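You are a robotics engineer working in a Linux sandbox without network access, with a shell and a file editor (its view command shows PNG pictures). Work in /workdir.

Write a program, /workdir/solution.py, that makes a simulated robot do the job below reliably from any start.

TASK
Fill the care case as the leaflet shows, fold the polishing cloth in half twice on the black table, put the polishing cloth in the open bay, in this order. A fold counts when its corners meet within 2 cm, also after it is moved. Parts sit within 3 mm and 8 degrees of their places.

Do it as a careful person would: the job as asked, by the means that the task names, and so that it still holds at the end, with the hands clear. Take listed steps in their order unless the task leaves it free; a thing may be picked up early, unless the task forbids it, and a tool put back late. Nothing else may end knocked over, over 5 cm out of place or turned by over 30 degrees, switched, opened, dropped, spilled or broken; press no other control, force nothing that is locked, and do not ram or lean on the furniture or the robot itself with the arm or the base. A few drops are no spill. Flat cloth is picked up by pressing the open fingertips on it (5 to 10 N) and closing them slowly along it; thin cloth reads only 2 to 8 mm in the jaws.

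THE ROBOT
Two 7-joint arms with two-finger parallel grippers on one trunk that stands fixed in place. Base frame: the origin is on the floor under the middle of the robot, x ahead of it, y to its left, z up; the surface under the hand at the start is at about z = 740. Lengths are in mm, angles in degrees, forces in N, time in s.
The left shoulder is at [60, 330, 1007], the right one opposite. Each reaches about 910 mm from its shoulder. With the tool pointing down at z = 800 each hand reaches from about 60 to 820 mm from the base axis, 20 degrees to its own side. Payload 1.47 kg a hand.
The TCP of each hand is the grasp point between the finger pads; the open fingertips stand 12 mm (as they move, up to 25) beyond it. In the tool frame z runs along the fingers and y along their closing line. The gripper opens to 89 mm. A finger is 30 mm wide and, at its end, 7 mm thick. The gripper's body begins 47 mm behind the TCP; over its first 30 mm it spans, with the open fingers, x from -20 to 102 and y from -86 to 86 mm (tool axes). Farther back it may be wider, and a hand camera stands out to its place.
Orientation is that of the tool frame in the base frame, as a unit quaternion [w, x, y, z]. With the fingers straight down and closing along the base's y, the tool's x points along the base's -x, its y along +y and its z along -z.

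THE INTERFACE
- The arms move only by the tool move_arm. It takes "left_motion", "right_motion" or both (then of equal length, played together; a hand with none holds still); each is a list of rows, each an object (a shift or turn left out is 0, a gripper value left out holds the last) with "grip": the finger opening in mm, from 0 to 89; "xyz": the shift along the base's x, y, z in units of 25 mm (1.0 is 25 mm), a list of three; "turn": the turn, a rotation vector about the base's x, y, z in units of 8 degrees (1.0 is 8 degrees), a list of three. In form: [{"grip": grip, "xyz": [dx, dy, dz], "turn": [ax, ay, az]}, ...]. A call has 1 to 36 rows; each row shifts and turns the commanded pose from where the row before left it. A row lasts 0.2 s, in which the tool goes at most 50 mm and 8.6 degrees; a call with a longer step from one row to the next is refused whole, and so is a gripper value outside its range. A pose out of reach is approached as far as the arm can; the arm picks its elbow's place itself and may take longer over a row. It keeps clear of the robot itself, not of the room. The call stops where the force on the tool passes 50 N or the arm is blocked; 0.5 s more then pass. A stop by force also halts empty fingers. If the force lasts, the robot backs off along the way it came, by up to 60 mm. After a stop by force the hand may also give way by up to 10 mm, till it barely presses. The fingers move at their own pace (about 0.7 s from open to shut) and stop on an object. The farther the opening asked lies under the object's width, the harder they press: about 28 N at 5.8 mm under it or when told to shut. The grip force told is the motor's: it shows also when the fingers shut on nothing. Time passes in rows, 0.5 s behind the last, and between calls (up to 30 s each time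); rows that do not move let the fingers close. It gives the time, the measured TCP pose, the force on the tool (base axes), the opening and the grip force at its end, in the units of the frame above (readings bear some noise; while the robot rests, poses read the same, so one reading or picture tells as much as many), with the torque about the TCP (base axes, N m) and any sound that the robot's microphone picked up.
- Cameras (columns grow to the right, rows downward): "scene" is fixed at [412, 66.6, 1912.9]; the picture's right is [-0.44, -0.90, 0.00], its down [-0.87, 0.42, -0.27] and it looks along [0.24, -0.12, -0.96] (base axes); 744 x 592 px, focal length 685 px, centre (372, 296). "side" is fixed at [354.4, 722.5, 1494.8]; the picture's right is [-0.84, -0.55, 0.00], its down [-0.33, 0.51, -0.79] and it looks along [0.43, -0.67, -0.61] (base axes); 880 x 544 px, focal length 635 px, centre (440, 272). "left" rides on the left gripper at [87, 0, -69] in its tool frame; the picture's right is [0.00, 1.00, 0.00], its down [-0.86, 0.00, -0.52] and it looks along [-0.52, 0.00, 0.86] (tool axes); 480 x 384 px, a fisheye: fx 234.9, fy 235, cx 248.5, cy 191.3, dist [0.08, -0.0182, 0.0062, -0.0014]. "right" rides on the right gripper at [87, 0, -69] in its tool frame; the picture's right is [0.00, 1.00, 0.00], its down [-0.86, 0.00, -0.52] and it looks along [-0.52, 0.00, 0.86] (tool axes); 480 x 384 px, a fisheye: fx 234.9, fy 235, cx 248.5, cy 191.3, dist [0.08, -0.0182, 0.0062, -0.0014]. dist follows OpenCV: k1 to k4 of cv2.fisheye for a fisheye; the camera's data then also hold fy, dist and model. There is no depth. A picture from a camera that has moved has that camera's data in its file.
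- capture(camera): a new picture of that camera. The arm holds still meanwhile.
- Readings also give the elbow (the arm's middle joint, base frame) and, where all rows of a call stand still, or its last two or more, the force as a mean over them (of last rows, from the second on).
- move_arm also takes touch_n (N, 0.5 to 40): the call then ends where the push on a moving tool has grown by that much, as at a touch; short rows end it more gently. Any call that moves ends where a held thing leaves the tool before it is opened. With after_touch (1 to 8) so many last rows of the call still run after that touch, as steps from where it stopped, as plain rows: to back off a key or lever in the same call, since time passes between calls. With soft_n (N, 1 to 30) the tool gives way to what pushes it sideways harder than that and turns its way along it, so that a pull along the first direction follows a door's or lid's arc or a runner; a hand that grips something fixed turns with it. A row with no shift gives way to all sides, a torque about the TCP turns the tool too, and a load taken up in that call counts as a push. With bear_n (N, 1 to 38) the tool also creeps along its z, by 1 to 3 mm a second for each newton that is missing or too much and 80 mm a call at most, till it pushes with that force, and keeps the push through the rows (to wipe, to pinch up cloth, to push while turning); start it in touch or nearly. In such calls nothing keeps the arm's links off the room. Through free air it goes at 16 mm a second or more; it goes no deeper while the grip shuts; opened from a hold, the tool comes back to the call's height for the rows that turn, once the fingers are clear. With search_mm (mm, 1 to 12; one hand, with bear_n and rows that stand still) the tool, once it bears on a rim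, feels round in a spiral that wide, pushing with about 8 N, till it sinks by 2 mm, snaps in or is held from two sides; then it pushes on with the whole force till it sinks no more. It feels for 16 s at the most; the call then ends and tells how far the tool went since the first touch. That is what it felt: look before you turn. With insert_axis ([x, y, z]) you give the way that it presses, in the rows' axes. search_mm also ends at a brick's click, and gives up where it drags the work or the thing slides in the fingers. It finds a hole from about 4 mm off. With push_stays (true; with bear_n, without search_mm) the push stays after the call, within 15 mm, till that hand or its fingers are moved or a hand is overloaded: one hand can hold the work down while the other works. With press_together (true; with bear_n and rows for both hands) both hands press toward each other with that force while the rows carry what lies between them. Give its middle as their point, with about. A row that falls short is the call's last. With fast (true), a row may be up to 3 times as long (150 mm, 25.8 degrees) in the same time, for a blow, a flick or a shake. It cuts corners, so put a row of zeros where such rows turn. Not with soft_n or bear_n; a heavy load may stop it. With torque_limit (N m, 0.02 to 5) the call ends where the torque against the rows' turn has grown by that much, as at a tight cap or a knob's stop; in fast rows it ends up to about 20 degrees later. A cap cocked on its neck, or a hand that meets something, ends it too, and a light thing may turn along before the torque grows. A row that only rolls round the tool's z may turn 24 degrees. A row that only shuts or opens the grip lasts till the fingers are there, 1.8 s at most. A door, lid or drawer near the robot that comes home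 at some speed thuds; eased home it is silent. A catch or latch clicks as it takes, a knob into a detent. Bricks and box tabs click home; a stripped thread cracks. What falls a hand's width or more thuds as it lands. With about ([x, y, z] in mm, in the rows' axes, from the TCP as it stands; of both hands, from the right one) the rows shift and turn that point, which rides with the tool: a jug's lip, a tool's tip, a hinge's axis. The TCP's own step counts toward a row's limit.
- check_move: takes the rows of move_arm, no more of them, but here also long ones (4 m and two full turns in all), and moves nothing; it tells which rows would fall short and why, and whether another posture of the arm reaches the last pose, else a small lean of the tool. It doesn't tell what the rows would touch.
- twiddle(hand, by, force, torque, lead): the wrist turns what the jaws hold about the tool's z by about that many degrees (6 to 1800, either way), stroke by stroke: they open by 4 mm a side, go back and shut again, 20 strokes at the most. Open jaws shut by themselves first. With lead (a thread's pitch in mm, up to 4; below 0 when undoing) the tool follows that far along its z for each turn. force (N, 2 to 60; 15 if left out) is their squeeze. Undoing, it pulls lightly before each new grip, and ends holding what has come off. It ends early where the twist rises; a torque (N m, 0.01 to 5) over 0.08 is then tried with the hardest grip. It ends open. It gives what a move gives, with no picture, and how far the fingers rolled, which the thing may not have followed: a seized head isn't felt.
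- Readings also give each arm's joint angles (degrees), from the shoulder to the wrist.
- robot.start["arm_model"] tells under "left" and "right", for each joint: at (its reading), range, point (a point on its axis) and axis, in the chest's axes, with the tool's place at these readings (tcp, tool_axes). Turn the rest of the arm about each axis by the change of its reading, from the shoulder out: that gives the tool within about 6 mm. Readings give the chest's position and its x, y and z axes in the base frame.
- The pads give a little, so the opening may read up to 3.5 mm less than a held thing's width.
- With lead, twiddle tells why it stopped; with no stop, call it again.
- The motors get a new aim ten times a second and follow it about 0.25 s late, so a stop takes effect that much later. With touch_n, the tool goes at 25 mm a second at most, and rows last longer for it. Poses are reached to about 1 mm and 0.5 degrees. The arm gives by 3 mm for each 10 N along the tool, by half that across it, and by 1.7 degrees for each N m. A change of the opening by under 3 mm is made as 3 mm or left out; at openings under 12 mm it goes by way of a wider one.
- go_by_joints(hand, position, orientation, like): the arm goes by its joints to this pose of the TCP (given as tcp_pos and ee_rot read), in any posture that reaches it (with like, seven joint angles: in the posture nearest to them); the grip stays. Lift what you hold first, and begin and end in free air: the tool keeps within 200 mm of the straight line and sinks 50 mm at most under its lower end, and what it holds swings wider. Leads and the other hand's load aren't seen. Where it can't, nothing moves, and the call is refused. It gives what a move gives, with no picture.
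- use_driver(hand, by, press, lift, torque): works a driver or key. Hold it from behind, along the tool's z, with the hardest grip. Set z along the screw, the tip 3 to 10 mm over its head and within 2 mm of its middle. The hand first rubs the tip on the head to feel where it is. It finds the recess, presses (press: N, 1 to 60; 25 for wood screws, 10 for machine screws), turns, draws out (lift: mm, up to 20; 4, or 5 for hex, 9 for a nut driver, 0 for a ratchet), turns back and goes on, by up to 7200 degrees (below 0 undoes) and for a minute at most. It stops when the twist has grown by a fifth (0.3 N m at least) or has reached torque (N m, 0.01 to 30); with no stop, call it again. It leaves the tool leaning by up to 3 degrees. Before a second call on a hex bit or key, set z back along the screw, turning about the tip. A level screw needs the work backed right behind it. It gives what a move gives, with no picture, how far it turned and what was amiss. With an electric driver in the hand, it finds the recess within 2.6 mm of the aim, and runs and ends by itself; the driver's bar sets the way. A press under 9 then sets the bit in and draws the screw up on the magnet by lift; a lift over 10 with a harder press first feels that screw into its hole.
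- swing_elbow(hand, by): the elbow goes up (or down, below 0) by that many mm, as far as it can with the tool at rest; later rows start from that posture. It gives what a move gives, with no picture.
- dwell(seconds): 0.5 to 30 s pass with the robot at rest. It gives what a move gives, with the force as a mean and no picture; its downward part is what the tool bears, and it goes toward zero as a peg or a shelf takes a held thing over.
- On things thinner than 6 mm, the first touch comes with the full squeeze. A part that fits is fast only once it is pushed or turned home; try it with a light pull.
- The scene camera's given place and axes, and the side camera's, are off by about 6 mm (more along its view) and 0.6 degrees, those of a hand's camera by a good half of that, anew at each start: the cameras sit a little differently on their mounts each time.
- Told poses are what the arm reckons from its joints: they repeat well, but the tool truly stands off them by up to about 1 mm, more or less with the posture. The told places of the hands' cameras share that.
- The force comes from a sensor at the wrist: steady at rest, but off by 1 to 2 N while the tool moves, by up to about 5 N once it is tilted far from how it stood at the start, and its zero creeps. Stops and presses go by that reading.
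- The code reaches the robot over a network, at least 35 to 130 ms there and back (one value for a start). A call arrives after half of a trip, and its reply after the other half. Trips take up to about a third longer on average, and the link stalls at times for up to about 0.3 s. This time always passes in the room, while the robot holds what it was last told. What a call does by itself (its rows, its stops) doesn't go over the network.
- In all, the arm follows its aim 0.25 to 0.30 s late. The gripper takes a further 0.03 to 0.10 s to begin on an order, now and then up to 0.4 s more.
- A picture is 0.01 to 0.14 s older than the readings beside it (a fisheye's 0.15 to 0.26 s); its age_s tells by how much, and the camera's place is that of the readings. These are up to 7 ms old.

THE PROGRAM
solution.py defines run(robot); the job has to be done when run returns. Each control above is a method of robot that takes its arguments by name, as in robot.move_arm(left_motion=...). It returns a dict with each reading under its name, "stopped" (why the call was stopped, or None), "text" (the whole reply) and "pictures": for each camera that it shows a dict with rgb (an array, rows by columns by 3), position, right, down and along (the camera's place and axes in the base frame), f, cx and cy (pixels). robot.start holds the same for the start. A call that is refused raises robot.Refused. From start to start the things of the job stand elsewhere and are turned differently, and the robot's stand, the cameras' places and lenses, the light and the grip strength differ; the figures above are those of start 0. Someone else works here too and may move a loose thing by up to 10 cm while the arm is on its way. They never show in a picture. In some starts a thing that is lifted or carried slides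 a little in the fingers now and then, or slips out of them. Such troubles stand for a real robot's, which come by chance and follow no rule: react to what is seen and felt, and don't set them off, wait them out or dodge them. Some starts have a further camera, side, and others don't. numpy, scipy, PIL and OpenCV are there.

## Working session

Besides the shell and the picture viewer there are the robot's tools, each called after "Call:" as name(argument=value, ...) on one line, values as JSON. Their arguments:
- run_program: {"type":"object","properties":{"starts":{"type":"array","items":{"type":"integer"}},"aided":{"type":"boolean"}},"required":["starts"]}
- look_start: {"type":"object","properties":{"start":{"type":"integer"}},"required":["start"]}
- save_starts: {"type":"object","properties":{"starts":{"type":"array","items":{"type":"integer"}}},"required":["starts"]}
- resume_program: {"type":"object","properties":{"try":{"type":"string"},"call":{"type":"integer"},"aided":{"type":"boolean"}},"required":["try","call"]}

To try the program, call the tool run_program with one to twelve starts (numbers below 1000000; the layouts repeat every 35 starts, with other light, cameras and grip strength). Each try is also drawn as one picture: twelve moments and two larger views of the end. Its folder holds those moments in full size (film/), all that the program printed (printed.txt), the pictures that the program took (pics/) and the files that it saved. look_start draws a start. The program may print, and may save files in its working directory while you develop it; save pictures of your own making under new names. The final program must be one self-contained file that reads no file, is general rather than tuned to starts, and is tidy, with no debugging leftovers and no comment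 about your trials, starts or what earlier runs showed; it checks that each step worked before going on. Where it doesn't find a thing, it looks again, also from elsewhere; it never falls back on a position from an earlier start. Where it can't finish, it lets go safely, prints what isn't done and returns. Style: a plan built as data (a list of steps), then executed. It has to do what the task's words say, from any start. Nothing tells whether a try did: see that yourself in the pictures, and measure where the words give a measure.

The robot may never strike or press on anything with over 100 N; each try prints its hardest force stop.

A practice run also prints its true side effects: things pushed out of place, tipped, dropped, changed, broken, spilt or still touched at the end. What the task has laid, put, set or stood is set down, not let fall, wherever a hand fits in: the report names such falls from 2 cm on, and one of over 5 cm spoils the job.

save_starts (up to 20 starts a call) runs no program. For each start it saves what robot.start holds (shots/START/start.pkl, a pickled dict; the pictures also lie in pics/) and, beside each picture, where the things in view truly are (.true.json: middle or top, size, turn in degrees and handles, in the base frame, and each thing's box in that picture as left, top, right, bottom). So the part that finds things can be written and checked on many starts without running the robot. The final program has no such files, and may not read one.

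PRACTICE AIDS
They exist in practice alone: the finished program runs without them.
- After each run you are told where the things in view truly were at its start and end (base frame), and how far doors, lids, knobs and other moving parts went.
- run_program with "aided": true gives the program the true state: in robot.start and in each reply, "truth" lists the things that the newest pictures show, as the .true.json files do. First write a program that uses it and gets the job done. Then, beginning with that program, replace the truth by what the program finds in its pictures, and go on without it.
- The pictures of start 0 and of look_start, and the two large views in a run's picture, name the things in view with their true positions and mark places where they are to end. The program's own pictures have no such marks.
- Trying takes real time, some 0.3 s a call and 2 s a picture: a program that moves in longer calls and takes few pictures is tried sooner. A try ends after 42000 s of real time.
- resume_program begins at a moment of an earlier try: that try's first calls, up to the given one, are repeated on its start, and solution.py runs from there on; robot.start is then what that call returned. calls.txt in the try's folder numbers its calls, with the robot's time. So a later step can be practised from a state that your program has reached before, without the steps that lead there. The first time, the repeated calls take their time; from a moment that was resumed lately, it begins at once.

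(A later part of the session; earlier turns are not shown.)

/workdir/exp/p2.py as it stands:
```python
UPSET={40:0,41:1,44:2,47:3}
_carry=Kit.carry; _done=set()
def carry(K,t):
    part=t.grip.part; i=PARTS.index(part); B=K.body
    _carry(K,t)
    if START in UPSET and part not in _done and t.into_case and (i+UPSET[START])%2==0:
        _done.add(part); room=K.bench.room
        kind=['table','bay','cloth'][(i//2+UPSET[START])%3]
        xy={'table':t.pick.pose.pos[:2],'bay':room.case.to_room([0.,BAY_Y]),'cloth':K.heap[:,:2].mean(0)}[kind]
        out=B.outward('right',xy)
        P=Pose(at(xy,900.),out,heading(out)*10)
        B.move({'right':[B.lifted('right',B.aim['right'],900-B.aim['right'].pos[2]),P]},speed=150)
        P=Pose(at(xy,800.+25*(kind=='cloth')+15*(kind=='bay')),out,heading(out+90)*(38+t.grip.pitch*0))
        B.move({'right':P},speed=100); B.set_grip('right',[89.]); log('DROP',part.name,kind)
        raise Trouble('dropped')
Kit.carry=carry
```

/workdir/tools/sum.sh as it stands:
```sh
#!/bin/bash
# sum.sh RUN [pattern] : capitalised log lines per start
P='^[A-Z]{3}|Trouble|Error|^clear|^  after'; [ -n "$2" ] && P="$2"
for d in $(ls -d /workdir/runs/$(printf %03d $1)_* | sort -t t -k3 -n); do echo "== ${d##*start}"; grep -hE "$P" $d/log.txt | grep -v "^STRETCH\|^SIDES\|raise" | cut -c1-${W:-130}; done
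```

```bash
cd /workdir; sed -i 's/90.0: self.grips(part, (-60, 60)), 180.0: self.grips(part, (-150, 150))/90.0: self.grips(part, [-60]), 180.0: self.grips(part, [-150])/' src/e_parts.py
(timeout 550 python3 tools/t_fall.py 9 > /tmp/f1.txt &) ; timeout 550 python3 tools/t_fall.py 5 | grep -c LOOP; sleep 10; grep "LOOP\|NONE" /tmp/f1.txt; cat exp/cl.py exp/cl2.py exp/cl3.py | head -230
```

```text
1
9 singles adapter t90:l115>l-60>(2) t90:NONE(1) t180:l-150>r-60>(2) c90:l-50>(1) c90:r30>(1) c180:l-150>l-60>(4) b90:r-90>r24>(2) b90:r90>r24>(2) b180:r-150>r-50>(3)

def pinch_pose(B,h,xy,cd,g,prefer=None,lean=None):
    yaw=yaw_for(B,h,xy,cd,prefer)
    if lean is not None: return Pose.by_tip(at(xy,741+15*np.sin(np.radians(abs(lean)))),yaw,lean*heading(yaw),g)
    s=np.sign(heading(yaw)@heading(B.outward(h,xy)))
    for l in range(0,30):
        P=Pose.by_tip(at(xy,741+15*np.sin(np.radians(l))),yaw,s*l*heading(yaw),g)
        if B.stretch(h,P.raised(20))<ARM_SPAN-2: return P
    return None
def over(B,h,P,z=100):
    Q=B.reaching(h,P.tip()+[0,0,z],P.yaw)
    return Q if B.stretch(h,P.raised(z))>ARM_SPAN-2 else P.raised(z)
def do_pinch(B,Ps,g,f=7,n=3,lift=25,z=100):
    B.move({h:[B.aim[h].at_height(max(B.aim[h].pos[2],765+z-20)),over(B,h,P,z),P.raised(8)] for h,P in Ps.items()},grip=g,speed=400,pressing=True)
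    for h,P in Ps.items():
        B.move({h:P.raised(-6)},speed=25,touch_n=3,pressing=True)
        B.set_grip(h,[g]*3+list(np.linspace(g,0,n+1)[1:]),bear_n=f)
    for h in Ps:
        try: B.move({h:B.aim[h].raised(lift)},speed=100)
        except Trouble as e: log(e)
    return all(B.gap(h)>0.6 for h in Ps)
def corner_pinch(B,h,i,prefer):
    for tr in range(4):
        c=B.corners(); mid=np.array(B.T('polishing cloth')['centre']); d=unit((mid-c[i])[:2])
        P=pinch_pose(B,h,c[i][:2]+d*(34+4*tr),d if tr%2==0 else across(d),36,prefer) or pinch_pose(B,h,c[i][:2]+d*(36+4*tr),across(d),36,prefer)
        if do_pinch(B,{h:P},36): return
    raise Trouble('no pinch')
def place(B):
    tb=B.T('black table')['top']; c=B.T('care case')
    ym=c['centre'][1]+abs(np.sin(np.radians(c['yaw'])))*108+abs(np.cos(np.radians(c['yaw'])))*166
    return tb[0]-355, max(ym+200,60)
def hang_lay(B,shake=False):
    x0,Y=place(B)
    a,b=B.aim['left'].pos,B.aim['right'].pos
    w=norm((a-b)[:2]); turn=wrap(90-bearing(a-b))
    yaw={h:np.clip(B.aim[h].yaw+turn,-100 if h=='left' else -115,115 if h=='left' else 100) for h in HANDS}
    def both(x,z,w): return {h:B.reaching(h,[x,Y+SIDE[h]*w/2,z],yaw[h]) for h in HANDS}
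    def path(*ps): return {h:[p[h] for p in ps] for h in HANDS}
    w=max(w-15,190)
    X=max(x0+60,330)
    B.move(path({h:B.reaching(h,B.aim[h].tip()+[-30,0,80],B.aim[h].yaw) for h in HANDS},both(X,1060,w)))
    B.move(both(X,1060,400),speed=25,touch_n=2.0)
    w=norm(B.aim['left'].tip()-B.aim['right'].tip())-3
    log('STRETCH',w)
    if shake:
        B.move(path(both(X+80,1090,w-6),both(X-40,1060,w-6),both(X+80,1090,w-6),both(X,1060,w)),speed=650)
    B.look('side')
    xs=max(x0-25,260)
    B.move(path(both(xs,1050,w),both(xs+20,980,w),both(x0+215,790,w),both(x0+300,756,w)),speed=200)
    B.set_grip(HANDS,[30])
    B.move({h:[over(B,h,B.aim[h],70),home(h)] for h in HANDS},speed=400); B.look('scene','laid')
    log('LAID',B.cl())
def order(B):
    c=B.corners(); i=np.argsort(c[:,0]); near=sorted(i[:2],key=lambda k:-c[k,1]); far=sorted(i[2:],key=lambda k:-c[k,1])
    return dict(zip(HANDS,near)),dict(zip(HANDS,far))
def flat(B):
    c=B.corners(); s=[norm(c[i]-c[i-1]) for i in range(4)]
    log('SIDES',r0(s),r0([norm(c[0]-c[2]),norm(c[1]-c[3])]))
    return min(s)>285 and B.T('polishing cloth')['lies_open']>.92
def flatten(B):
    B.move({h:home(h) for h in HANDS},speed=500); B.look('scene')
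    B.verbose=False; clear_parts(B,380); B.verbose=True
    corner_pinch(B,'left',2,0)
    c=B.corners()
    B.move({'left':B.reaching('left',at(c[3][:2]+[150,170],820),B.aim['left'].yaw+45)})
    corner_pinch(B,'right',3,-20)
    hang_lay(B,START%2==1)
    for k in range(3):
        if flat(B): return
        near,far=order(B)
        for h in HANDS: corner_pinch(B,h,near[h],SIDE[h]*10)
        hang_lay(B,START%2==1)
    flat(B)
def fold1(B,g,inx,iny,along,zrel=752,apex=.75,lean_end=0,f=7):
    near,far=order(B); c=B.corners()[:,:2]; Ps={}; tgt={}
    for h in HANDS:
        u=unit(c[near[h]]-c[far[h]]); v=unit(c[far[OTHER[h]]]-c[far[h]])
        Ps[h]=pinch_pose(B,h,c[far[h]]+u*inx+v*iny,u if along else v,g,SIDE[h]*80 if along else 0)
        tgt[h]=c[near[h]]-u*inx+unit(c[near[OTHER[h]]]-c[near[h]])*iny
    if not do_pinch(B,Ps,g,f,lift=12): raise Trouble('fold1 pinch')
    paths={}
    for h in HANDS:
        p0=Ps[h].tip()[:2]; L=norm(tgt[h]-p0); pts=[]
        for t in np.linspace(0,1,9)[1:]:
            q=at(p0+(tgt[h]-p0)*(1-np.cos(np.pi*t))/2,zrel+np.sin(np.pi*t)*L/2*apex)
            P=B.reaching(h,q,Ps[h].yaw)
            if lean_end and t*lean_end>norm(P.lean): P=Pose.by_tip(q,P.yaw,unit(p0-tgt[h])*lean_end*t)
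            pts.append(P)
        paths[h]=pts
    B.move(paths,speed=150)
    B.look('side','held1')
    B.set_grip(HANDS,[25])
    B.move({h:[B.aim[h].raised(60),home(h)] for h in HANDS},speed=300); B.look('scene','fold1')
    d=B.corners()
    log('FOLD1',[r0(d[far[h]]-d[near[h]]) for h in HANDS],'moved',[r0(d[near[h],:2]-c[near[h]]) for h in HANDS],B.T('polishing cloth')['top_z'])
    return near,far
def spread(B):
    c=B.corners(); return r0([norm(c[i]-c[j]) for i,j in ((0,1),(1,2),(2,3),(3,0),(0,2),(1,3))])
def fold2(B,near,far,g,ins,mode,f=7):
    c=B.corners()[:,:2]; h='left'
    L=(c[near['left']]+c[far['left']])/2; R=(c[near['right']]+c[far['right']])/2
    u=unit(R-L); v=across(u)
    p0=(L+u*ins if mode!='mid' else (L+R)/2)+v*70; p1=R-u*ins+v*70
    P=pinch_pose(B,h,p0,u,g,0)
    if not do_pinch(B,{h:P},g,f,lift=12): raise Trouble('fold2 pinch')
    if mode=='mid':
        B.move({h:P.raised(165)},speed=120); B.look('side','held2')
        B.move({h:[P.shifted(at(-u*15,130)),P.shifted(at(-u*140,25)),P.shifted(at(-u*160,12))]},speed=120)
    else:
        n=norm(p1-p0)
        B.move({h:[Pose.by_tip(at(p0+(p1-p0)*(1-np.cos(np.pi*t))/2,756+np.sin(np.pi*t)*n/2*.75),P.yaw) for t in np.linspace(0,1,9)[1:]]},speed=150)
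    B.look('side','held2')
    B.set_grip(h,[30])
    B.move({h:[B.aim[h].raised(70),home(h)]},speed=300); B.look('scene','fold2'); B.look('side','fold2')
    log('FOLD2',spread(B),B.cl(),B.T('polishing cloth')['top_z'])

def pinch2(B,Ps,g,f=7,n=8,lift=15,z=70,together=True,pics=False):
    B.move({h:[B.aim[h].at_height(max(B.aim[h].pos[2],765+z)),over(B,h,P,z),P.raised(12)] for h,P in Ps.items()},grip=g,speed=400,pressing=True)
    B.move({h:P.raised(3) for h,P in Ps.items()},speed=25,pressing=True)
    for hs in ([list(Ps)] if together else [[h] for h in Ps]):
        B.set_grip(hs,[g]*6+list(np.linspace(g,0,n+1)[1:])+[0,0],bear_n=f)
    if pics:
        for h in Ps: B.look(h,'pinched')
    try:
        if lift: B.move({h:P.raised(lift) for h,P in Ps.items()},speed=100)
    except Trouble as e: log(e)
    return all(B.gap(h)>0.8 for h in Ps)
def path(*ps): return {h:[p[h] for p in ps] for h in ps[0]}
def flatten1(B):
    B.move({h:home(h) for h in HANDS},speed=500); B.look('scene')
    B.verbose=False; clear_parts(B,380); B.verbose=True
    corner_pinch(B,'left',2,0)
    c=B.corners()
    B.move({'left':B.reaching('left',at(c[3][:2]+[150,170],820),B.aim['left'].yaw+45)})
    corner_pinch(B,'right',3,-20)
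    hang_lay(B,False)
    flat(B)
def midfold(B,g=30,ins=15,way=-1,lean=35,extra=50,f=7,n=8,together=True):
    near,far=order(B); c=B.corners()[:,:2]
    v=unit(c[near['left']]-c[near['right']]); u=-across(v)
    m={h:c[near[h]]+u*150 for h in HANDS}
    for tr in range(2):
        Ps={h:pinch_pose(B,h,m[h]-SIDE[h]*v*(ins+6*tr),u,g,SIDE[h]*80) for h in HANDS}
        if pinch2(B,Ps,g+10*tr,f,n,together=together): break
        log('MIDMISS')
    else: raise Trouble('mid pinch')
    e=B.corners()[:,:2]
    log('TAKEUP',[r0([(e[near[h]]-c[near[h]])@u,(c[far[h]]-e[far[h]])@u]) for h in HANDS])
    d=u*way
    def both(s,z,l=0): return {h:Pose.by_tip(at(Ps[h].tip(g)[:2]+d*s,740+z),Ps[h].yaw,-d*l) for h in HANDS}
    B.move(path(both(0,175),both(-60,180)),speed=120,rest=3); B.look('side','hang')
    e=B.corners()
    log('HANG',[r0([920-e[near[h],2],920-e[far[h],2]]) for h in HANDS])
    B.move(path(both(-20,150),both(40,70,lean/2),both(40+extra,18,lean),both(60+extra,10,lean)),speed=120)
    B.set_grip(HANDS,[24])
    B.move(path(both(75+extra,30,lean),both(80+extra,80,0)),speed=120)
    B.move({h:home(h) for h in HANDS},speed=400); B.look('scene','fold1')
    e=B.corners()
    log('FOLD1',[r0(e[far[h]]-e[near[h]]) for h in HANDS],B.T('polishing cloth')['top_z'])
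    return near,far
def layer_test(B,near,far,g,f,n):
    c=B.corners()[:,:2]; Ps={}
    for h in HANDS:
        x=min(c[near[h],0],c[far[h],0])-22; y=SIDE[h]*(min(SIDE[h]*c[near[h],1],SIDE[h]*c[far[h],1])-g/2-18)
        Ps[h]=pinch_pose(B,h,np.array([x,y]),np.array([0,1.]),g,0)
    if Ps['left'].pos[1]-Ps['right'].pos[1]<180:
        s=(180-(Ps['left'].pos[1]-Ps['right'].pos[1]))/2
        Ps={h:P.shifted([0,SIDE[h]*s,0]) for h,P in Ps.items()}
    pinch2(B,Ps,g,f,n,lift=0)
    try: B.move({h:P.shifted([-25,0,100]) for h,P in Ps.items()},speed=100,rest=2)
    except Trouble as e: log(e)
    e=B.corners(); B.look('side','layers')
    log('LAYERS',g,f,n,[(B.gap(h),r0([e[far[h],2]-740,e[near[h],2]-740])) for h in HANDS])
    B.move({h:[P.shifted([25,SIDE[h]*10,35]),P.shifted([10,SIDE[h]*22,8])] for h,P in Ps.items()},speed=100,pressing=True)
    B.set_grip(HANDS,[0]*4+list(np.linspace(0,g,5)[1:]),bear_n=4)
    B.move({h:P.raised(60) for h,P in Ps.items()},speed=200)
def drag_test(B,near,far,f):
    c=B.corners()[:,:2]
    Ps={h:pinch_pose(B,h,np.array([min(c[near[h],0],c[far[h],0])-50,c[far[h],1]-SIDE[h]*40]),np.array([0,1.]),20,0) for h in HANDS}
    B.move({h:[over(B,h,P,70),P.raised(12)] for h,P in Ps.items()},grip=20,speed=400,pressing=True)
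    B.move({h:P.raised(3) for h,P in Ps.items()},speed=25,pressing=True)
    B.send({h:[{}]*6+[{'xyz':[.2,0,0]}]*6 for h in HANDS},bear_n=f)
    for h in HANDS: B.aim[h]=B.measured(h)
    B.move({h:B.aim[h].raised(60) for h in HANDS},speed=200)
    e=B.corners()[:,:2]
    log('DRAG',f,[(r0(e[far[h]]-c[far[h]]),r0(e[near[h]]-c[near[h]])) for h in HANDS])
def press_close(B,Ps,g,f,n=10):
    B.move({h:P.raised(3) for h,P in Ps.items()},speed=50,pressing=True,grip=g)
    B.set_grip(list(Ps),[g]*5+list(np.linspace(g,0,n+1)[1:])+[0,0],bear_n=f)
    try: B.move({h:P.raised(12) for h,P in Ps.items()},speed=50,rest=2)
    except Trouble as e: log('LIFT',e)
def stroke(B,xy,by,yaws,f=3,g=0):
    Ps={h:B.reaching(h,at(xy[h],741),yaws[h],g) for h in xy}
    B.move({h:[over(B,h,P,60),P.raised(12)] for h,P in Ps.items()},grip=g,speed=400)
    B.move({h:P.raised(2) for h,P in Ps.items()},speed=50,pressing=True)
    n=max(int(max(norm(b) for b in by.values())/8),2)
    B.send({h:[{}]*4+[{'xyz':[*(by[h]/n/25),0]}]*n for h in Ps},bear_n=f)
    for h in Ps: B.aim[h]=B.measured(h)
    B.move({h:over(B,h,B.aim[h],50) for h in Ps},speed=200)
def leaned(B,h,tip,yaw,lean):
    P=Pose.by_tip(tip,yaw,lean); out=heading(B.outward(h,tip))
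    while B.stretch(h,P)>ARM_SPAN-4 and norm(lean)<45: lean=lean+out; P=Pose.by_tip(tip,yaw,lean)
    return P
def drag_lay(B,tips,yaws,d,hang,start,drop=175,lean=35,tag=''):
    def both(s,z,l=0): return {h:leaned(B,h,at(tips[h]+d*(s+start),740+z),yaws[h],-d*l) for h in tips}
    B.move(path(both(-start,hang+25),both(-25,hang+30)),speed=120,rest=3); B.look('side','hang'+tag)
    log('HANG',[B.gap(h) for h in tips],r0(740+hang+30-B.corners()[:,2]))
    B.move(path(both(0,hang),both(90,60,lean/2),both(150,18,lean),both(drop,12,lean)),speed=120)
    B.set_grip(list(tips),[26])
    B.move(path(both(drop+25,16,lean),both(drop+45,45,lean),both(drop+45,90,0)),speed=120)
    B.move({h:home(h) for h in tips},speed=400); B.look('scene','fold'+tag)
def smooth_far(B,f=3):
    near,far=order(B); c=B.corners()[:,:2]; m=c.mean(0)
    d={h:unit(c[far[h]]-m) for h in HANDS}
    stroke(B,{h:c[far[h]]-d[h]*20 for h in HANDS},{h:unit(c[far[h]]-c[near[h]]+.35*(c[far[h]]-c[far[OTHER[h]]]))*32 for h in HANDS},{h:0 for h in HANDS},f)
    log('SMOOTH',spread(B),B.cl())
def fold_1(B,g,f,off=0,L=None):
    near,far=order(B); c=B.corners()[:,:2]
    v=unit(c[near['left']]-c[near['right']]); u=-across(v)
    L=L or max(norm(c[far[h]]-c[near[h]]) for h in HANDS)
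    Ps={h:pinch_pose(B,h,c[near[h]]+unit(c[far[h]]-c[near[h]])*(L/2+off)-SIDE[h]*v*16,u,g,SIDE[h]*80) for h in HANDS}
    B.move({h:[over(B,h,P,70),P.raised(25)] for h,P in Ps.items()},grip=g,speed=400)
    press_close(B,Ps,g,f)
    e=B.corners()[:,:2]
    log('PINCH1',g,f,[(B.gap(h),r0([(Ps[h].pos[:2]-e[near[h]])@u,(e[far[h]]-Ps[h].pos[:2])@u])) for h in HANDS])
    x0=B.T('black table')['top'][0]-355
    drag_lay(B,{h:Ps[h].tip(g)[:2] for h in HANDS},{h:Ps[h].yaw for h in HANDS},-u,140,(Ps['left'].pos[0]+Ps['right'].pos[0])/2-(x0+250),tag='1')
    e=B.corners()
    log('FOLD1',[r0(e[far[h]]-e[near[h]]) for h in HANDS],B.T('polishing cloth')['top_z'])
    return near,far
```

```bash
cd /workdir; W=200 tools/sum.sh 14 '^(PINCH|HANG|FOLD|TURN|VAR|BAY|HELD)' | sed 's/, /,/g' | head -120; cat exp/cl4.py exp/cl5.py | sed -n 1,200p | grep -A28 "def fold_2b\|def turn_cloth"
```

```text
== 1
VAR 0
PINCH1 76 10 [(2.9,[122,125]),(2.4,[123,119])]
HANG [2.9,2.4] [126,125,126,121] [284,25,291,9,298,277]
FOLD1 [[12,5,3],[2,7,5]] 759.0
TURNED [294,12,291,7,297,288] [[426,-76,741],[719,-57,741],[723,-68,744],[432,-77,745]] 0.5
PINCH2 78 10 [3.6,4.0] [117,119,-127,-116]
HANG [3.6,4.0] [134,121,119,114] [28,14,30,20,35,25]
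FOLD2 [5,15,23,22,14,19] [[592,-60,741],[588,-59,743],[590,-74,741],[570,-63,741]] 0.26 768.0
HELD 88 10 11.2 [-53,-49,-47,-61] [7,9,32,24,15,25]
== 4
VAR 15
PINCH1 76 10 [(2.8,[123,115]),(2.4,[123,123])]
HANG [2.8,2.4] [128,124,126,126] [290,22,296,4,299,287]
FOLD1 [[8,4,2],[1,2,4]] 756.0
TURNED [295,10,294,3,296,293] [[336,-94,742],[630,-68,741],[632,-78,743],[338,-94,744]] 0.5
PINCH2 78 10 [4.1,5.6] [117,118,-118,-116]
HANG [4.1,5.6] [120,121,120,117] [26,10,34,14,32,25]
FOLD2 [7,6,25,12,13,19] [[532,-72,741],[536,-77,743],[538,-83,744],[525,-62,741]] 0.26 769.0
HELD 88 10 5.2 [-54,-54,-55,-52] [6,3,21,14,9,19]
HELD 88 10 6.0 [-55,-49,-47,-50] [22,10,48,18,31,39]
BAY [38,4,63,34,41,61] [[649,-512,749],[629,-544,749],[626,-546,750],[632,-483,749]] 0.23 781.0
== 5
VAR 15
PINCH1 76 10 [(38.0,[154,4]),(37.6,[56,-24])]
HANG [38.0,37.6] [148,159,159,159] [141,162,289,91,236,228]
FOLD1 [[131,95,0],[63,-65,-11]] 786.0
TURNED [116,115,281,84,228,167] [[485,-58,754],[516,53,741],[515,168,741],[549,-111,742]] 0.37
== 6
VAR 15
PINCH1 76 10 [(2.4,[121,93]),(2.4,[123,108])]
HANG [2.4,2.4] [130,124,126,125] [292,14,293,12,303,282]
FOLD1 [[6,10,1],[-1,11,3]] 751.0
TURNED [292,11,293,10,302,283] [[378,-97,741],[669,-70,742],[679,-75,743],[387,-93,744]] 0.51
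PINCH2 78 10 [3.6,6.8] [114,118,-115,-103]
HANG [3.6,6.8] [116,115,119,100] [37,13,37,18,33,36]
FOLD2 [12,7,35,26,11,31] [[535,-89,741],[541,-80,745],[544,-86,747],[510,-82,741]] 0.26 767.0
== 7
== 8
VAR 0
PINCH1 76 10 [(3.7,[122,122]),(2.5,[122,85])]
HANG [3.7,2.5] [128,124,128,98] [285,20,280,37,299,265]
FOLD1 [[9,11,1],[-22,33,1]] 761.0
TURNED [283,14,259,40,288,253] [[436,-41,741],[713,17,741],[720,5,741],[461,-10,742]] 0.49
PINCH2 78 10 [3.7,10.5] [100,102,-130,-96]
HANG [3.7,10.5] [143,103,105,106] [47,5,38,43,47,33]
FOLD2 [48,9,28,61,46,20] [[604,13,741],[558,15,754],[562,8,759],[543,20,742]] 0.29 780.0
HELD 88 10 5.6 [-28,-15,-4,-38] [52,12,35,52,54,23]
== 12
== 13
VAR 15
PINCH1 76 10 [(2.3,[120,124]),(2.3,[123,122])]
HANG [2.3,2.3] [129,127,128,126] [294,9,297,7,298,293]
FOLD1 [[4,2,2],[1,1,4]] 750.0
TURNED [294,5,294,4,295,293] [[379,-94,741],[672,-76,741],[674,-80,743],[380,-93,745]] 0.51
PINCH2 78 10 [4.3,4.0] [116,117,-113,-109]
HANG [4.3,4.0] [115,116,116,113] [28,5,39,9,33,34]
FOLD2 [6,3,14,9,5,13] [[535,-91,743],[538,-86,743],[539,-88,745],[526,-90,741]] 0.25 765.0
== 16
VAR 0
PINCH1 76 10 [(3.4,[122,111]),(2.3,[122,123])]
HANG [3.4,2.3] [130,124,119,127] [292,23,294,14,308,278]
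FOLD1 [[-4,16,1],[4,15,3]] 765.0
TURNED [293,13,291,15,305,278] [[378,-98,741],[668,-59,741],[681,-60,742],[393,-100,744]] 0.5
PINCH2 78 10 [5.3,5.3] [111,116,-117,-101]
HANG [5.3,5.3] [120,117,117,99] [20,9,34,22,27,29]
FOLD2 [10,9,34,29,6,33] [[540,-85,741],[542,-75,742],[545,-83,744],[511,-85,741]] 0.25 778.0
== 17
VAR 0
== 22
VAR 0
PINCH1 76 10 [(3.6,[124,124]),(2.8,[122,123])]
HANG [3.6,2.8] [127,125,126,125] [291,15,294,4,298,287]
FOLD1 [[10,6,2],[4,5,4]] 756.0
TURNED [294,13,293,7,297,290] [[335,-91,742],[628,-71,741],[632,-83,743],[339,-95,746]] 0.5
PINCH2 78 10 [3.6,3.9] [117,120,-127,-116]
HANG [3.6,3.9] [130,118,117,113] [36,14,39,19,50,25]
FOLD2 [21,10,18,23,29,9] [[532,-45,741],[522,-64,741],[525,-73,743],[514,-59,741]] 0.27 770.0
== 29
VAR 15
PINCH1 76 10 [(4.4,[117,-1]),(2.4,[123,114])]
HANG [4.4,2.4] [125,120,-21,129] [119,145,259,60,210,179]
FOLD1 [[-133,16,25],[1,-66,0]] 780.0
TURNED [146,138,259,65,206,212] [[434,-116,741],[579,-136,741],[604,-2,762],[369,-110,741]] 0.35
PINCH2 78 10 [2.0,6.5] [44,91,-43,-96]
HANG [2.0,6.5] [47,85,84,90] [49,113,88,54,95,60]
FOLD2 [52,99,37,47,74,66] [[462,-109,743],[499,-145,741],[500,-48,761],[498,-79,741]] 0.23 775.0
def turn_cloth(B,near,far,X,Y):
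    c=B.corners()[:,:2]; L=(c[near['left']]+c[far['left']])/2; R=(c[near['right']]+c[far['right']])/2
    v=unit(L-R); u=-across(v); m=(L+R)/2-u*76
    P=pinch_pose(B,'left',m,v,89,0)
    Q=Pose.by_tip(at([X,Y],741),-90,gap=89)
    slide(B,'left',P,Q)
    go_home(B,['left']); B.look('scene','turned')
    log('TURNED',spread(B),B.cl())
def lay2(B,tips,yaws,d,hang,start,drop,lean,tag):
    def both(s,z,l=0): return {h:leaned(B,h,at(tips[h]+d*(s+start),740+z),yaws[h],-d*l) for h in tips}
    B.move(path(both(-start,hang+25),both(-25,hang+30)),speed=120,rest=3); B.look('side','hang'+tag)
    log('HANG',[B.gap(h) for h in tips],r0(740+hang+30-B.corners()[:,2]),spread(B))
    B.move(path(both(0,hang),both(80,55,lean/2),both(135,20,lean),both(drop,14,lean)),speed=120)
    B.set_grip(list(tips),[26])
    B.move(path(both(drop+25,16,lean),both(drop+45,45,lean),both(drop+45,90,0)),speed=120)
    go_home(B,list(tips)); B.look('scene','fold'+tag)
def fold_2b(B,near,far,g,f,lean=35,half=62,mid=74):
    c=B.corners()[:,:2]; L=(c[near['left']]+c[far['left']])/2; R=(c[near['right']]+c[far['right']])/2
    u=unit(L-R)*np.sign((L-R)[0]); v=across(u); p=(L+R)/2
    p=p+v*mid*np.sign((np.array(B.T('polishing cloth')['centre'][:2])-p)@v)
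    Ps={h:pinch_pose(B,h,p+SIDE[h]*v*half,u,g,SIDE[h]*80) for h in HANDS}
    B.move({h:[over(B,h,P,70),P.raised(25)] for h,P in Ps.items()},grip=g,speed=240)
    for h in HANDS: B.look(h,'hover2')
    press_close(B,Ps,g,f); e=B.corners()[:,:2]
    log('PINCH2',g,f,[B.gap(h) for h in HANDS],r0([(e[k]-p)@u for k in (near['left'],far['left'],near['right'],far['right'])]))
    x0=B.T('black table')['top'][0]-355
    lay2(B,{h:Ps[h].tip(g)[:2] for h in HANDS},{h:Ps[h].yaw for h in HANDS},-u,125,p[0]-max(x0+230,570),160,lean,'2')
    log('FOLD2',spread(B),B.cl(),B.T('polishing cloth')['top_z'])
def grip_rows(gs):
    return [{'grip':float(b),'xyz':[0,0,(tip_length(b)-tip_length(a))/25]} for a,b in itertools.pairwise(gs)]
def carry2(B,h,q,cd,g,f,by,fo=6,tag='3',drag=None):
    P=pinch_pose(B,h,q,cd,g,0)
    B.move({h:[over(B,h,P,70),P.raised(25)]},grip=g,speed=240); B.look(h,'hover'+tag)
    B.move({h:P.raised(8)},speed=50,pressing=True)
    B.send({h:[{}]*5+grip_rows(np.linspace(g,0,13))+[{},{}]},bear_n=f); B.aim[h]=B.measured(h)
    Z=Pose.by_tip(P.tip(g),P.yaw,P.lean)
    B.move({h:[Z.raised(25),Z.raised(110)]},speed=100,rest=2); B.look('side','hang'+tag)
    log('HELD',g,f,B.gap(h),r0(B.corners()[:,2]-850),spread(B))
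    Z=Z.shifted(at(by,0))
    if drag is None: B.move({h:[Z.raised(110),Z.raised(8)]},speed=100,pressing=True)
    else: B.move({h:[Z.shifted(at(-drag*1.2,110)),Z.shifted(at(-drag*1.2,70)),Z.shifted(at(-drag*.2,14)),Z.raised(8)]},speed=100,pressing=True)
    B.look('side','down'+tag)
    B.send({h:[{}]*5+grip_rows(np.linspace(6,g,15))+[{}]},bear_n=fo); B.aim[h]=B.measured(h)
    B.move({h:over(B,h,B.aim[h],60)},speed=150)
    go_home(B,[h]); B.look('scene','fold'+tag)
```

```bash
cd /workdir; cat tools/show.py; W=120 tools/sum.sh 15 '^(CHOSE|SECOND|PINCH|LAY|SMOOTH|TROUBLE|SEEN|VAR|FLAT)' | sed 's/, /,/g; s/true \[.*\]//; s/SEEN \[.*\] //' | awk '/^==/{printf "\n%s ",$0; next}{printf "%s | ",$0}' | sed 's/PINCH/P/g; s/CHOSE/\n  C/g; s/SECOND/S/g' | head -48 | cut -c1-210
```

```text
import sys; sys.path.insert(0,'/workdir/tools')
from common import *
S=src('a')
def cropc(o,half=190,size=400):
    v=S.View(o['pic']); im=o['pic']['rgb']
    if o['cam'] in('left','right'): im=im[:, 48:432]; return label(cv2.resize(im,(size,size)),f"{o['k']} {o['tag']}")
    c=np.array(o['T']['polishing cloth']['centre']); p=v.project(c); k=v.focal[0]/np.linalg.norm(c-v.pos)*half
    M=np.array([[size/2/k,0,size/2-p[0]*size/2/k],[0,size/2/k,size/2-p[1]*size/2/k]])
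    return label(((cv2.warpAffine(im,M,(size,size),flags=cv2.INTER_CUBIC)/255.)**.8*255).astype(np.uint8),f"{o['run'].split('start')[1]}:{o['k']} {o['tag']}")
if __name__=='__main__':
    n=int(sys.argv[1]); sel=sys.argv[2:] ; ims=[]
    for r in runs(n):
        for o in obs(r):
            if not sel or o['tag'] in sel or o['cam']+':'+o['tag'] in sel: ims.append(cropc(o,size=int(os.environ.get('SZ',400)),half=int(os.environ.get('HALF',190))))
    save('a.png',tile(ims,int(os.environ.get('N',3))))

== 0 VAR along edge | 0.23  0.24 | 
  C c0/66/s0.25 c3/3/s0.51 | P [(4.4,-39,0)] | S c3/3/s0.80 | P [(2.4,-73,9)] | LAY -1.0 177 [90,-90] | 0.42  0.43 | 
  C c0/54/s0.40 c2/2/s1.00 | P [(4.1,51,0)] | S c2/2/s0.93 | P [(1.7,41,9)] | LAY 1.0 248 [90,-90] | 0.43  0.44 | 
  C c3/3/s0.41 None | P [(2.4,75,0)] | S c2/2/s0.83 | P [(2.0,-50,0)] | LAY -1.0 186 [90,-90] | 0.87  0.86 | SMOOTH | 0.84  0.89 | 
  C c0/2/s0.87 None | P [(2.0,-44,0)] | S None | S None | 0.42  0.42 | 
  C c2/3/s0.98 c3/46/s0.15 | TROUBLE an arm fell short of its aim | 
== 1 VAR across edge | 0.29  0.3 | 
  C c3/1/s0.61 c2/0/s0.96 | P [(1.9,-6,0)] | S c2/1/s0.81 | TROUBLE the fingers closed without the cloth | 0.21  0.22 | 
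  C c2/2/s0.99 c3/72/s0.41 | P [(2.4,17,0)] | S None | S c3/78/s0.22 | P [(3.1,27,0)] | LAY -1.0 258 [-180,-180] | 0.7  0.7 | 
  C c0/38/s0.90 None | P [(2.4,-60,0)] | S None | S c1/62/s0.15 | P [(3.1,-7,15)] | LAY 1.0 196 [0,0] | 0.27  0.28 | 
  C c1/75/s0.28 None | P [(1.9,-68,6)] | S None | S c0/106/s0.17 | P [(3.6,0,0)] | LAY -1.0 215 [0,-180] | 0.42  0.42 | 
  C c2/3/s0.95 None | P [(2.4,45,0)] | S None | S None | 0.35  0.37 | 
  C c0/3/s0.12 None | P [(2.4,-75,0)] | S None | TROUBLE an arm fell short of its aim | 0.22  0.23 | 
  C c1/59/s0.41 c2/77/s0.20 | P [(1.9,-2,6)] | S c2/68/s0.13 | P [(2.9,-94,0)] | LAY -1.0 201 [0,0] | 0.32  0.33 | 
  C c3/15/s0.01 None | P [(1.9,-39,0)] | S c2/49/s0.13 | P [(2.9,-104,6)] | LAY 1.0 183 [0,0] | 0.53  0.54 | 
  C c0/1/s1.00 None | P [(1.9,-21,0)] | S c2/38/s0.44 | P [(1.9,-22,12)] | LAY 1.0 357 [-180,-20] | 
== 4 VAR along shallow | 0.29  0.3 | 
  C c3/1/s0.68 c2/2/s0.96 | P [(2.4,85,0)] | S c2/1/s0.73 | TROUBLE the fingers closed without the cloth | 0.21  0.22 | 
  C c3/71/s0.63 c2/2/s0.70 | P [(2.4,-53,0)] | S c2/2/s0.64 | P [(2.0,-35,0)] | LAY -1.0 300 [90,-90] | 0.42  0.43 | 
  C c1/2/s0.94 None | P [(2.4,-86,0)] | S c2/4/s0.57 | P [(2.0,26,0)] | LAY 1.0 244 [90,-90] | 0.91  0.92 | SMOOTH | 0.99  0.99 | FLAT after 4 | P [(3.6,-88,0),(2.4,92,0)] | 0.46  0.48 | 0.46  0.48 | P [(4.1,82
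== 5 VAR across shallow | 0.24  0.25 | 
  C c0/30/s0.30 c3/2/s0.59 | P [(6.7,86,0)] | S c3/1/s0.78 | P [(2.3,71,9)] | LAY -1.0 198 [0,90] | 0.61  0.62 | 
  C c1/67/s0.57 c2/2/s0.97 | P [(2.3,53,0)] | S c2/2/s0.91 | P [(2.1,-23,0)] | LAY 1.0 178 [0,0] | 0.7  0.72 | 
  C c0/31/s0.34 c3/2/s0.92 | P [(2.7,129,0)] | S c3/1/s0.83 | P [(1.3,29,0)] | LAY -1.0 199 [0,-180] | 0.75  0.75 | 
  C c1/76/s0.30 c2/2/s1.00 | TROUBLE the fingers closed without the cloth | 0.75  0.76 | 
  C c2/1/s1.00 c3/2/s0.97 | P [(2.3,-38,0)] | S c3/2/s0.91 | P [(1.7,-71,0)] | LAY 1.0 222 [0,0] | 0.93  0.95 | SMOOTH | 0.98  0.99 | SMOOTH | 0.99  1.0 | 
  C c3/3/s0.98 c0/1/s0.90 | TROUBLE the fingers closed without the cloth | 0.95  0.97 | 
  C c1/1/s0.99 c2/2/s0.92 | P [(1.7,-43,0)] | TROUBLE stopped in row 12 (left hand): the held thing left the tool; the commanded pose is now the measured one | 
== 6 VAR across edge | 0.26  0.26 | 
  C c3/1/s0.55 c2/2/s0.95 | P [(2.0,-20,0)] | S c2/49/s0.66 | P [(1.5,-35,0)] | LAY 1.0 234 [-180,0] | 0.8  0.8 | 
  C c0/1/s0.95 c1/1/s0.83 | P [(2.4,117,0)] | S c1/1/s0.87 | P [(1.2,32,0)] | LAY -1.0 233 [0,-180] | 0.97  0.95 | SMOOTH | 1.01  1.0 | FLAT after 3 | P [(3.6,-90,0),(4.4,90,0)] | 0.47  0.47 | 0.47  0.48 | P [(
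== 7 VAR along edge | 
== 8 VAR along shallow | 
== 12 VAR across shallow | 0.22  0.22 | 
  C c0/8/s0.11 c3/1/s0.37 | P [(3.6,96,0)] | S c3/1/s0.41 | P [(2.8,-31,3)] | LAY -1.0 187 [0,-180] | 0.41  0.42 | 
  C c1/2/s0.98 c2/2/s0.50 | TROUBLE the fingers closed without the cloth | 0.42  0.43 | 
  C c1/1/s0.82 c2/2/s0.58 | P [(2.0,30,0)] | S c2/1/s0.54 | P [(2.0,-36,0)] | LAY 1.0 212 [0,0] | 0.85  0.85 | 
  C c0/1/s0.89 c3/1/s1.00 | P [(2.4,-46,0)] | S c3/0/s0.97 | P [(1.6,51,0)] | LAY -1.0 248 [180,-180] | 0.93  0.92 | SMOOTH | 0.99  1.0 | SMOOTH | 0.92  0.99 | 
  C c1/1/s0.75 c2/0/s0.93 | P [(1.6,51,0)] | S c2/1/s0.97 | P [(2.0,-41,0)] | LAY 1.0 256 [0,0] | 0.98  0.98 | SMOOTH | 1.0  1.0 | FLAT after 8 | P [(3.6,-88,0),(2.8,92,0)] | 0.49  0.5 | 0.48  0.49 | P [(3.6,80
== 13 VAR across edge | 0.28  0.28 | 
  C c0/64/s0.53 c2/3/s0.98 | P [(2.0,25,0)] | S c2/3/s0.94 | P [(2.3,0,3)] | LAY 1.0 294 [0,0] | 0.52  0.54 | 
  C c1/4/s0.79 None | TROUBLE the fingers closed without the cloth | 0.51  0.53 | 
  C c1/7/s0.43 None | P [(2.0,5,0)] | S c2/6/s0.23 | P [(3.2,30,3)] | LAY -1.0 226 [-180,-180] | 0.7  0.71 | 
  C c0/1/s0.99 c3/58/s0.27 | P [(2.3,43,0)] | S c3/58/s0.22 | P [(2.0,-48,0)] | LAY 1.0 220 [0,0] | 0.94  0.95 | SMOOTH | 0.96  0.96 | SMOOTH | 0.96  0.97 | 
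  C c1/4/s0.99 c0/2/s0.91 | TROUBLE the fingers closed without the cloth | 
== 16 VAR along shallow | 0.29  0.29 | 
  C c3/3/s0.69 c2/3/s1.00 | P [(2.3,68,0)] | S c2/4/s0.81 | TROUBLE the fingers closed without the cloth | 0.24  0.25 | 
```

```bash
cd /workdir; ls; ls src exp tools; wc -l src/*.py
```

```text
__pycache__
build.sh
exp
pics
runs
shots
solution.py
src
start0
tools
view
exp:
cl.py
cl2.py
cl3.py
cl4.py
cl5.py
cl6.py
e1.py
e2.py
e3.py
e4.py
e5.py
e6.py
e7.py
e8.py
e9.py
lib.py
old_parts.py
old_sight2.py
p1.py
p2.py
sol015.py

src:
a_base.py
b_body.py
c_sight.py
c_sight2.py
d_bench.py
e_parts.py
f_cloth.py
g_plan.py

tools:
common.py
mk_pd.py
mock.py
pdata.py
show.py
st_pd.py
sum.sh
t_case.py
t_cloth.py
t_corner.py
t_crops.py
t_dbg.py
t_fall.py
t_kit.py
t_m.py
t_parts.py
t_parts2.py
t_room.py
t_sp.py
t_sp2.py
t_v.py
v1.py
v2.py
v3.py
   194 src/a_base.py
   244 src/b_body.py
   288 src/c_sight.py
   331 src/c_sight2.py
   135 src/d_bench.py
   442 src/e_parts.py
   384 src/f_cloth.py
    66 src/g_plan.py
  2084 total
```

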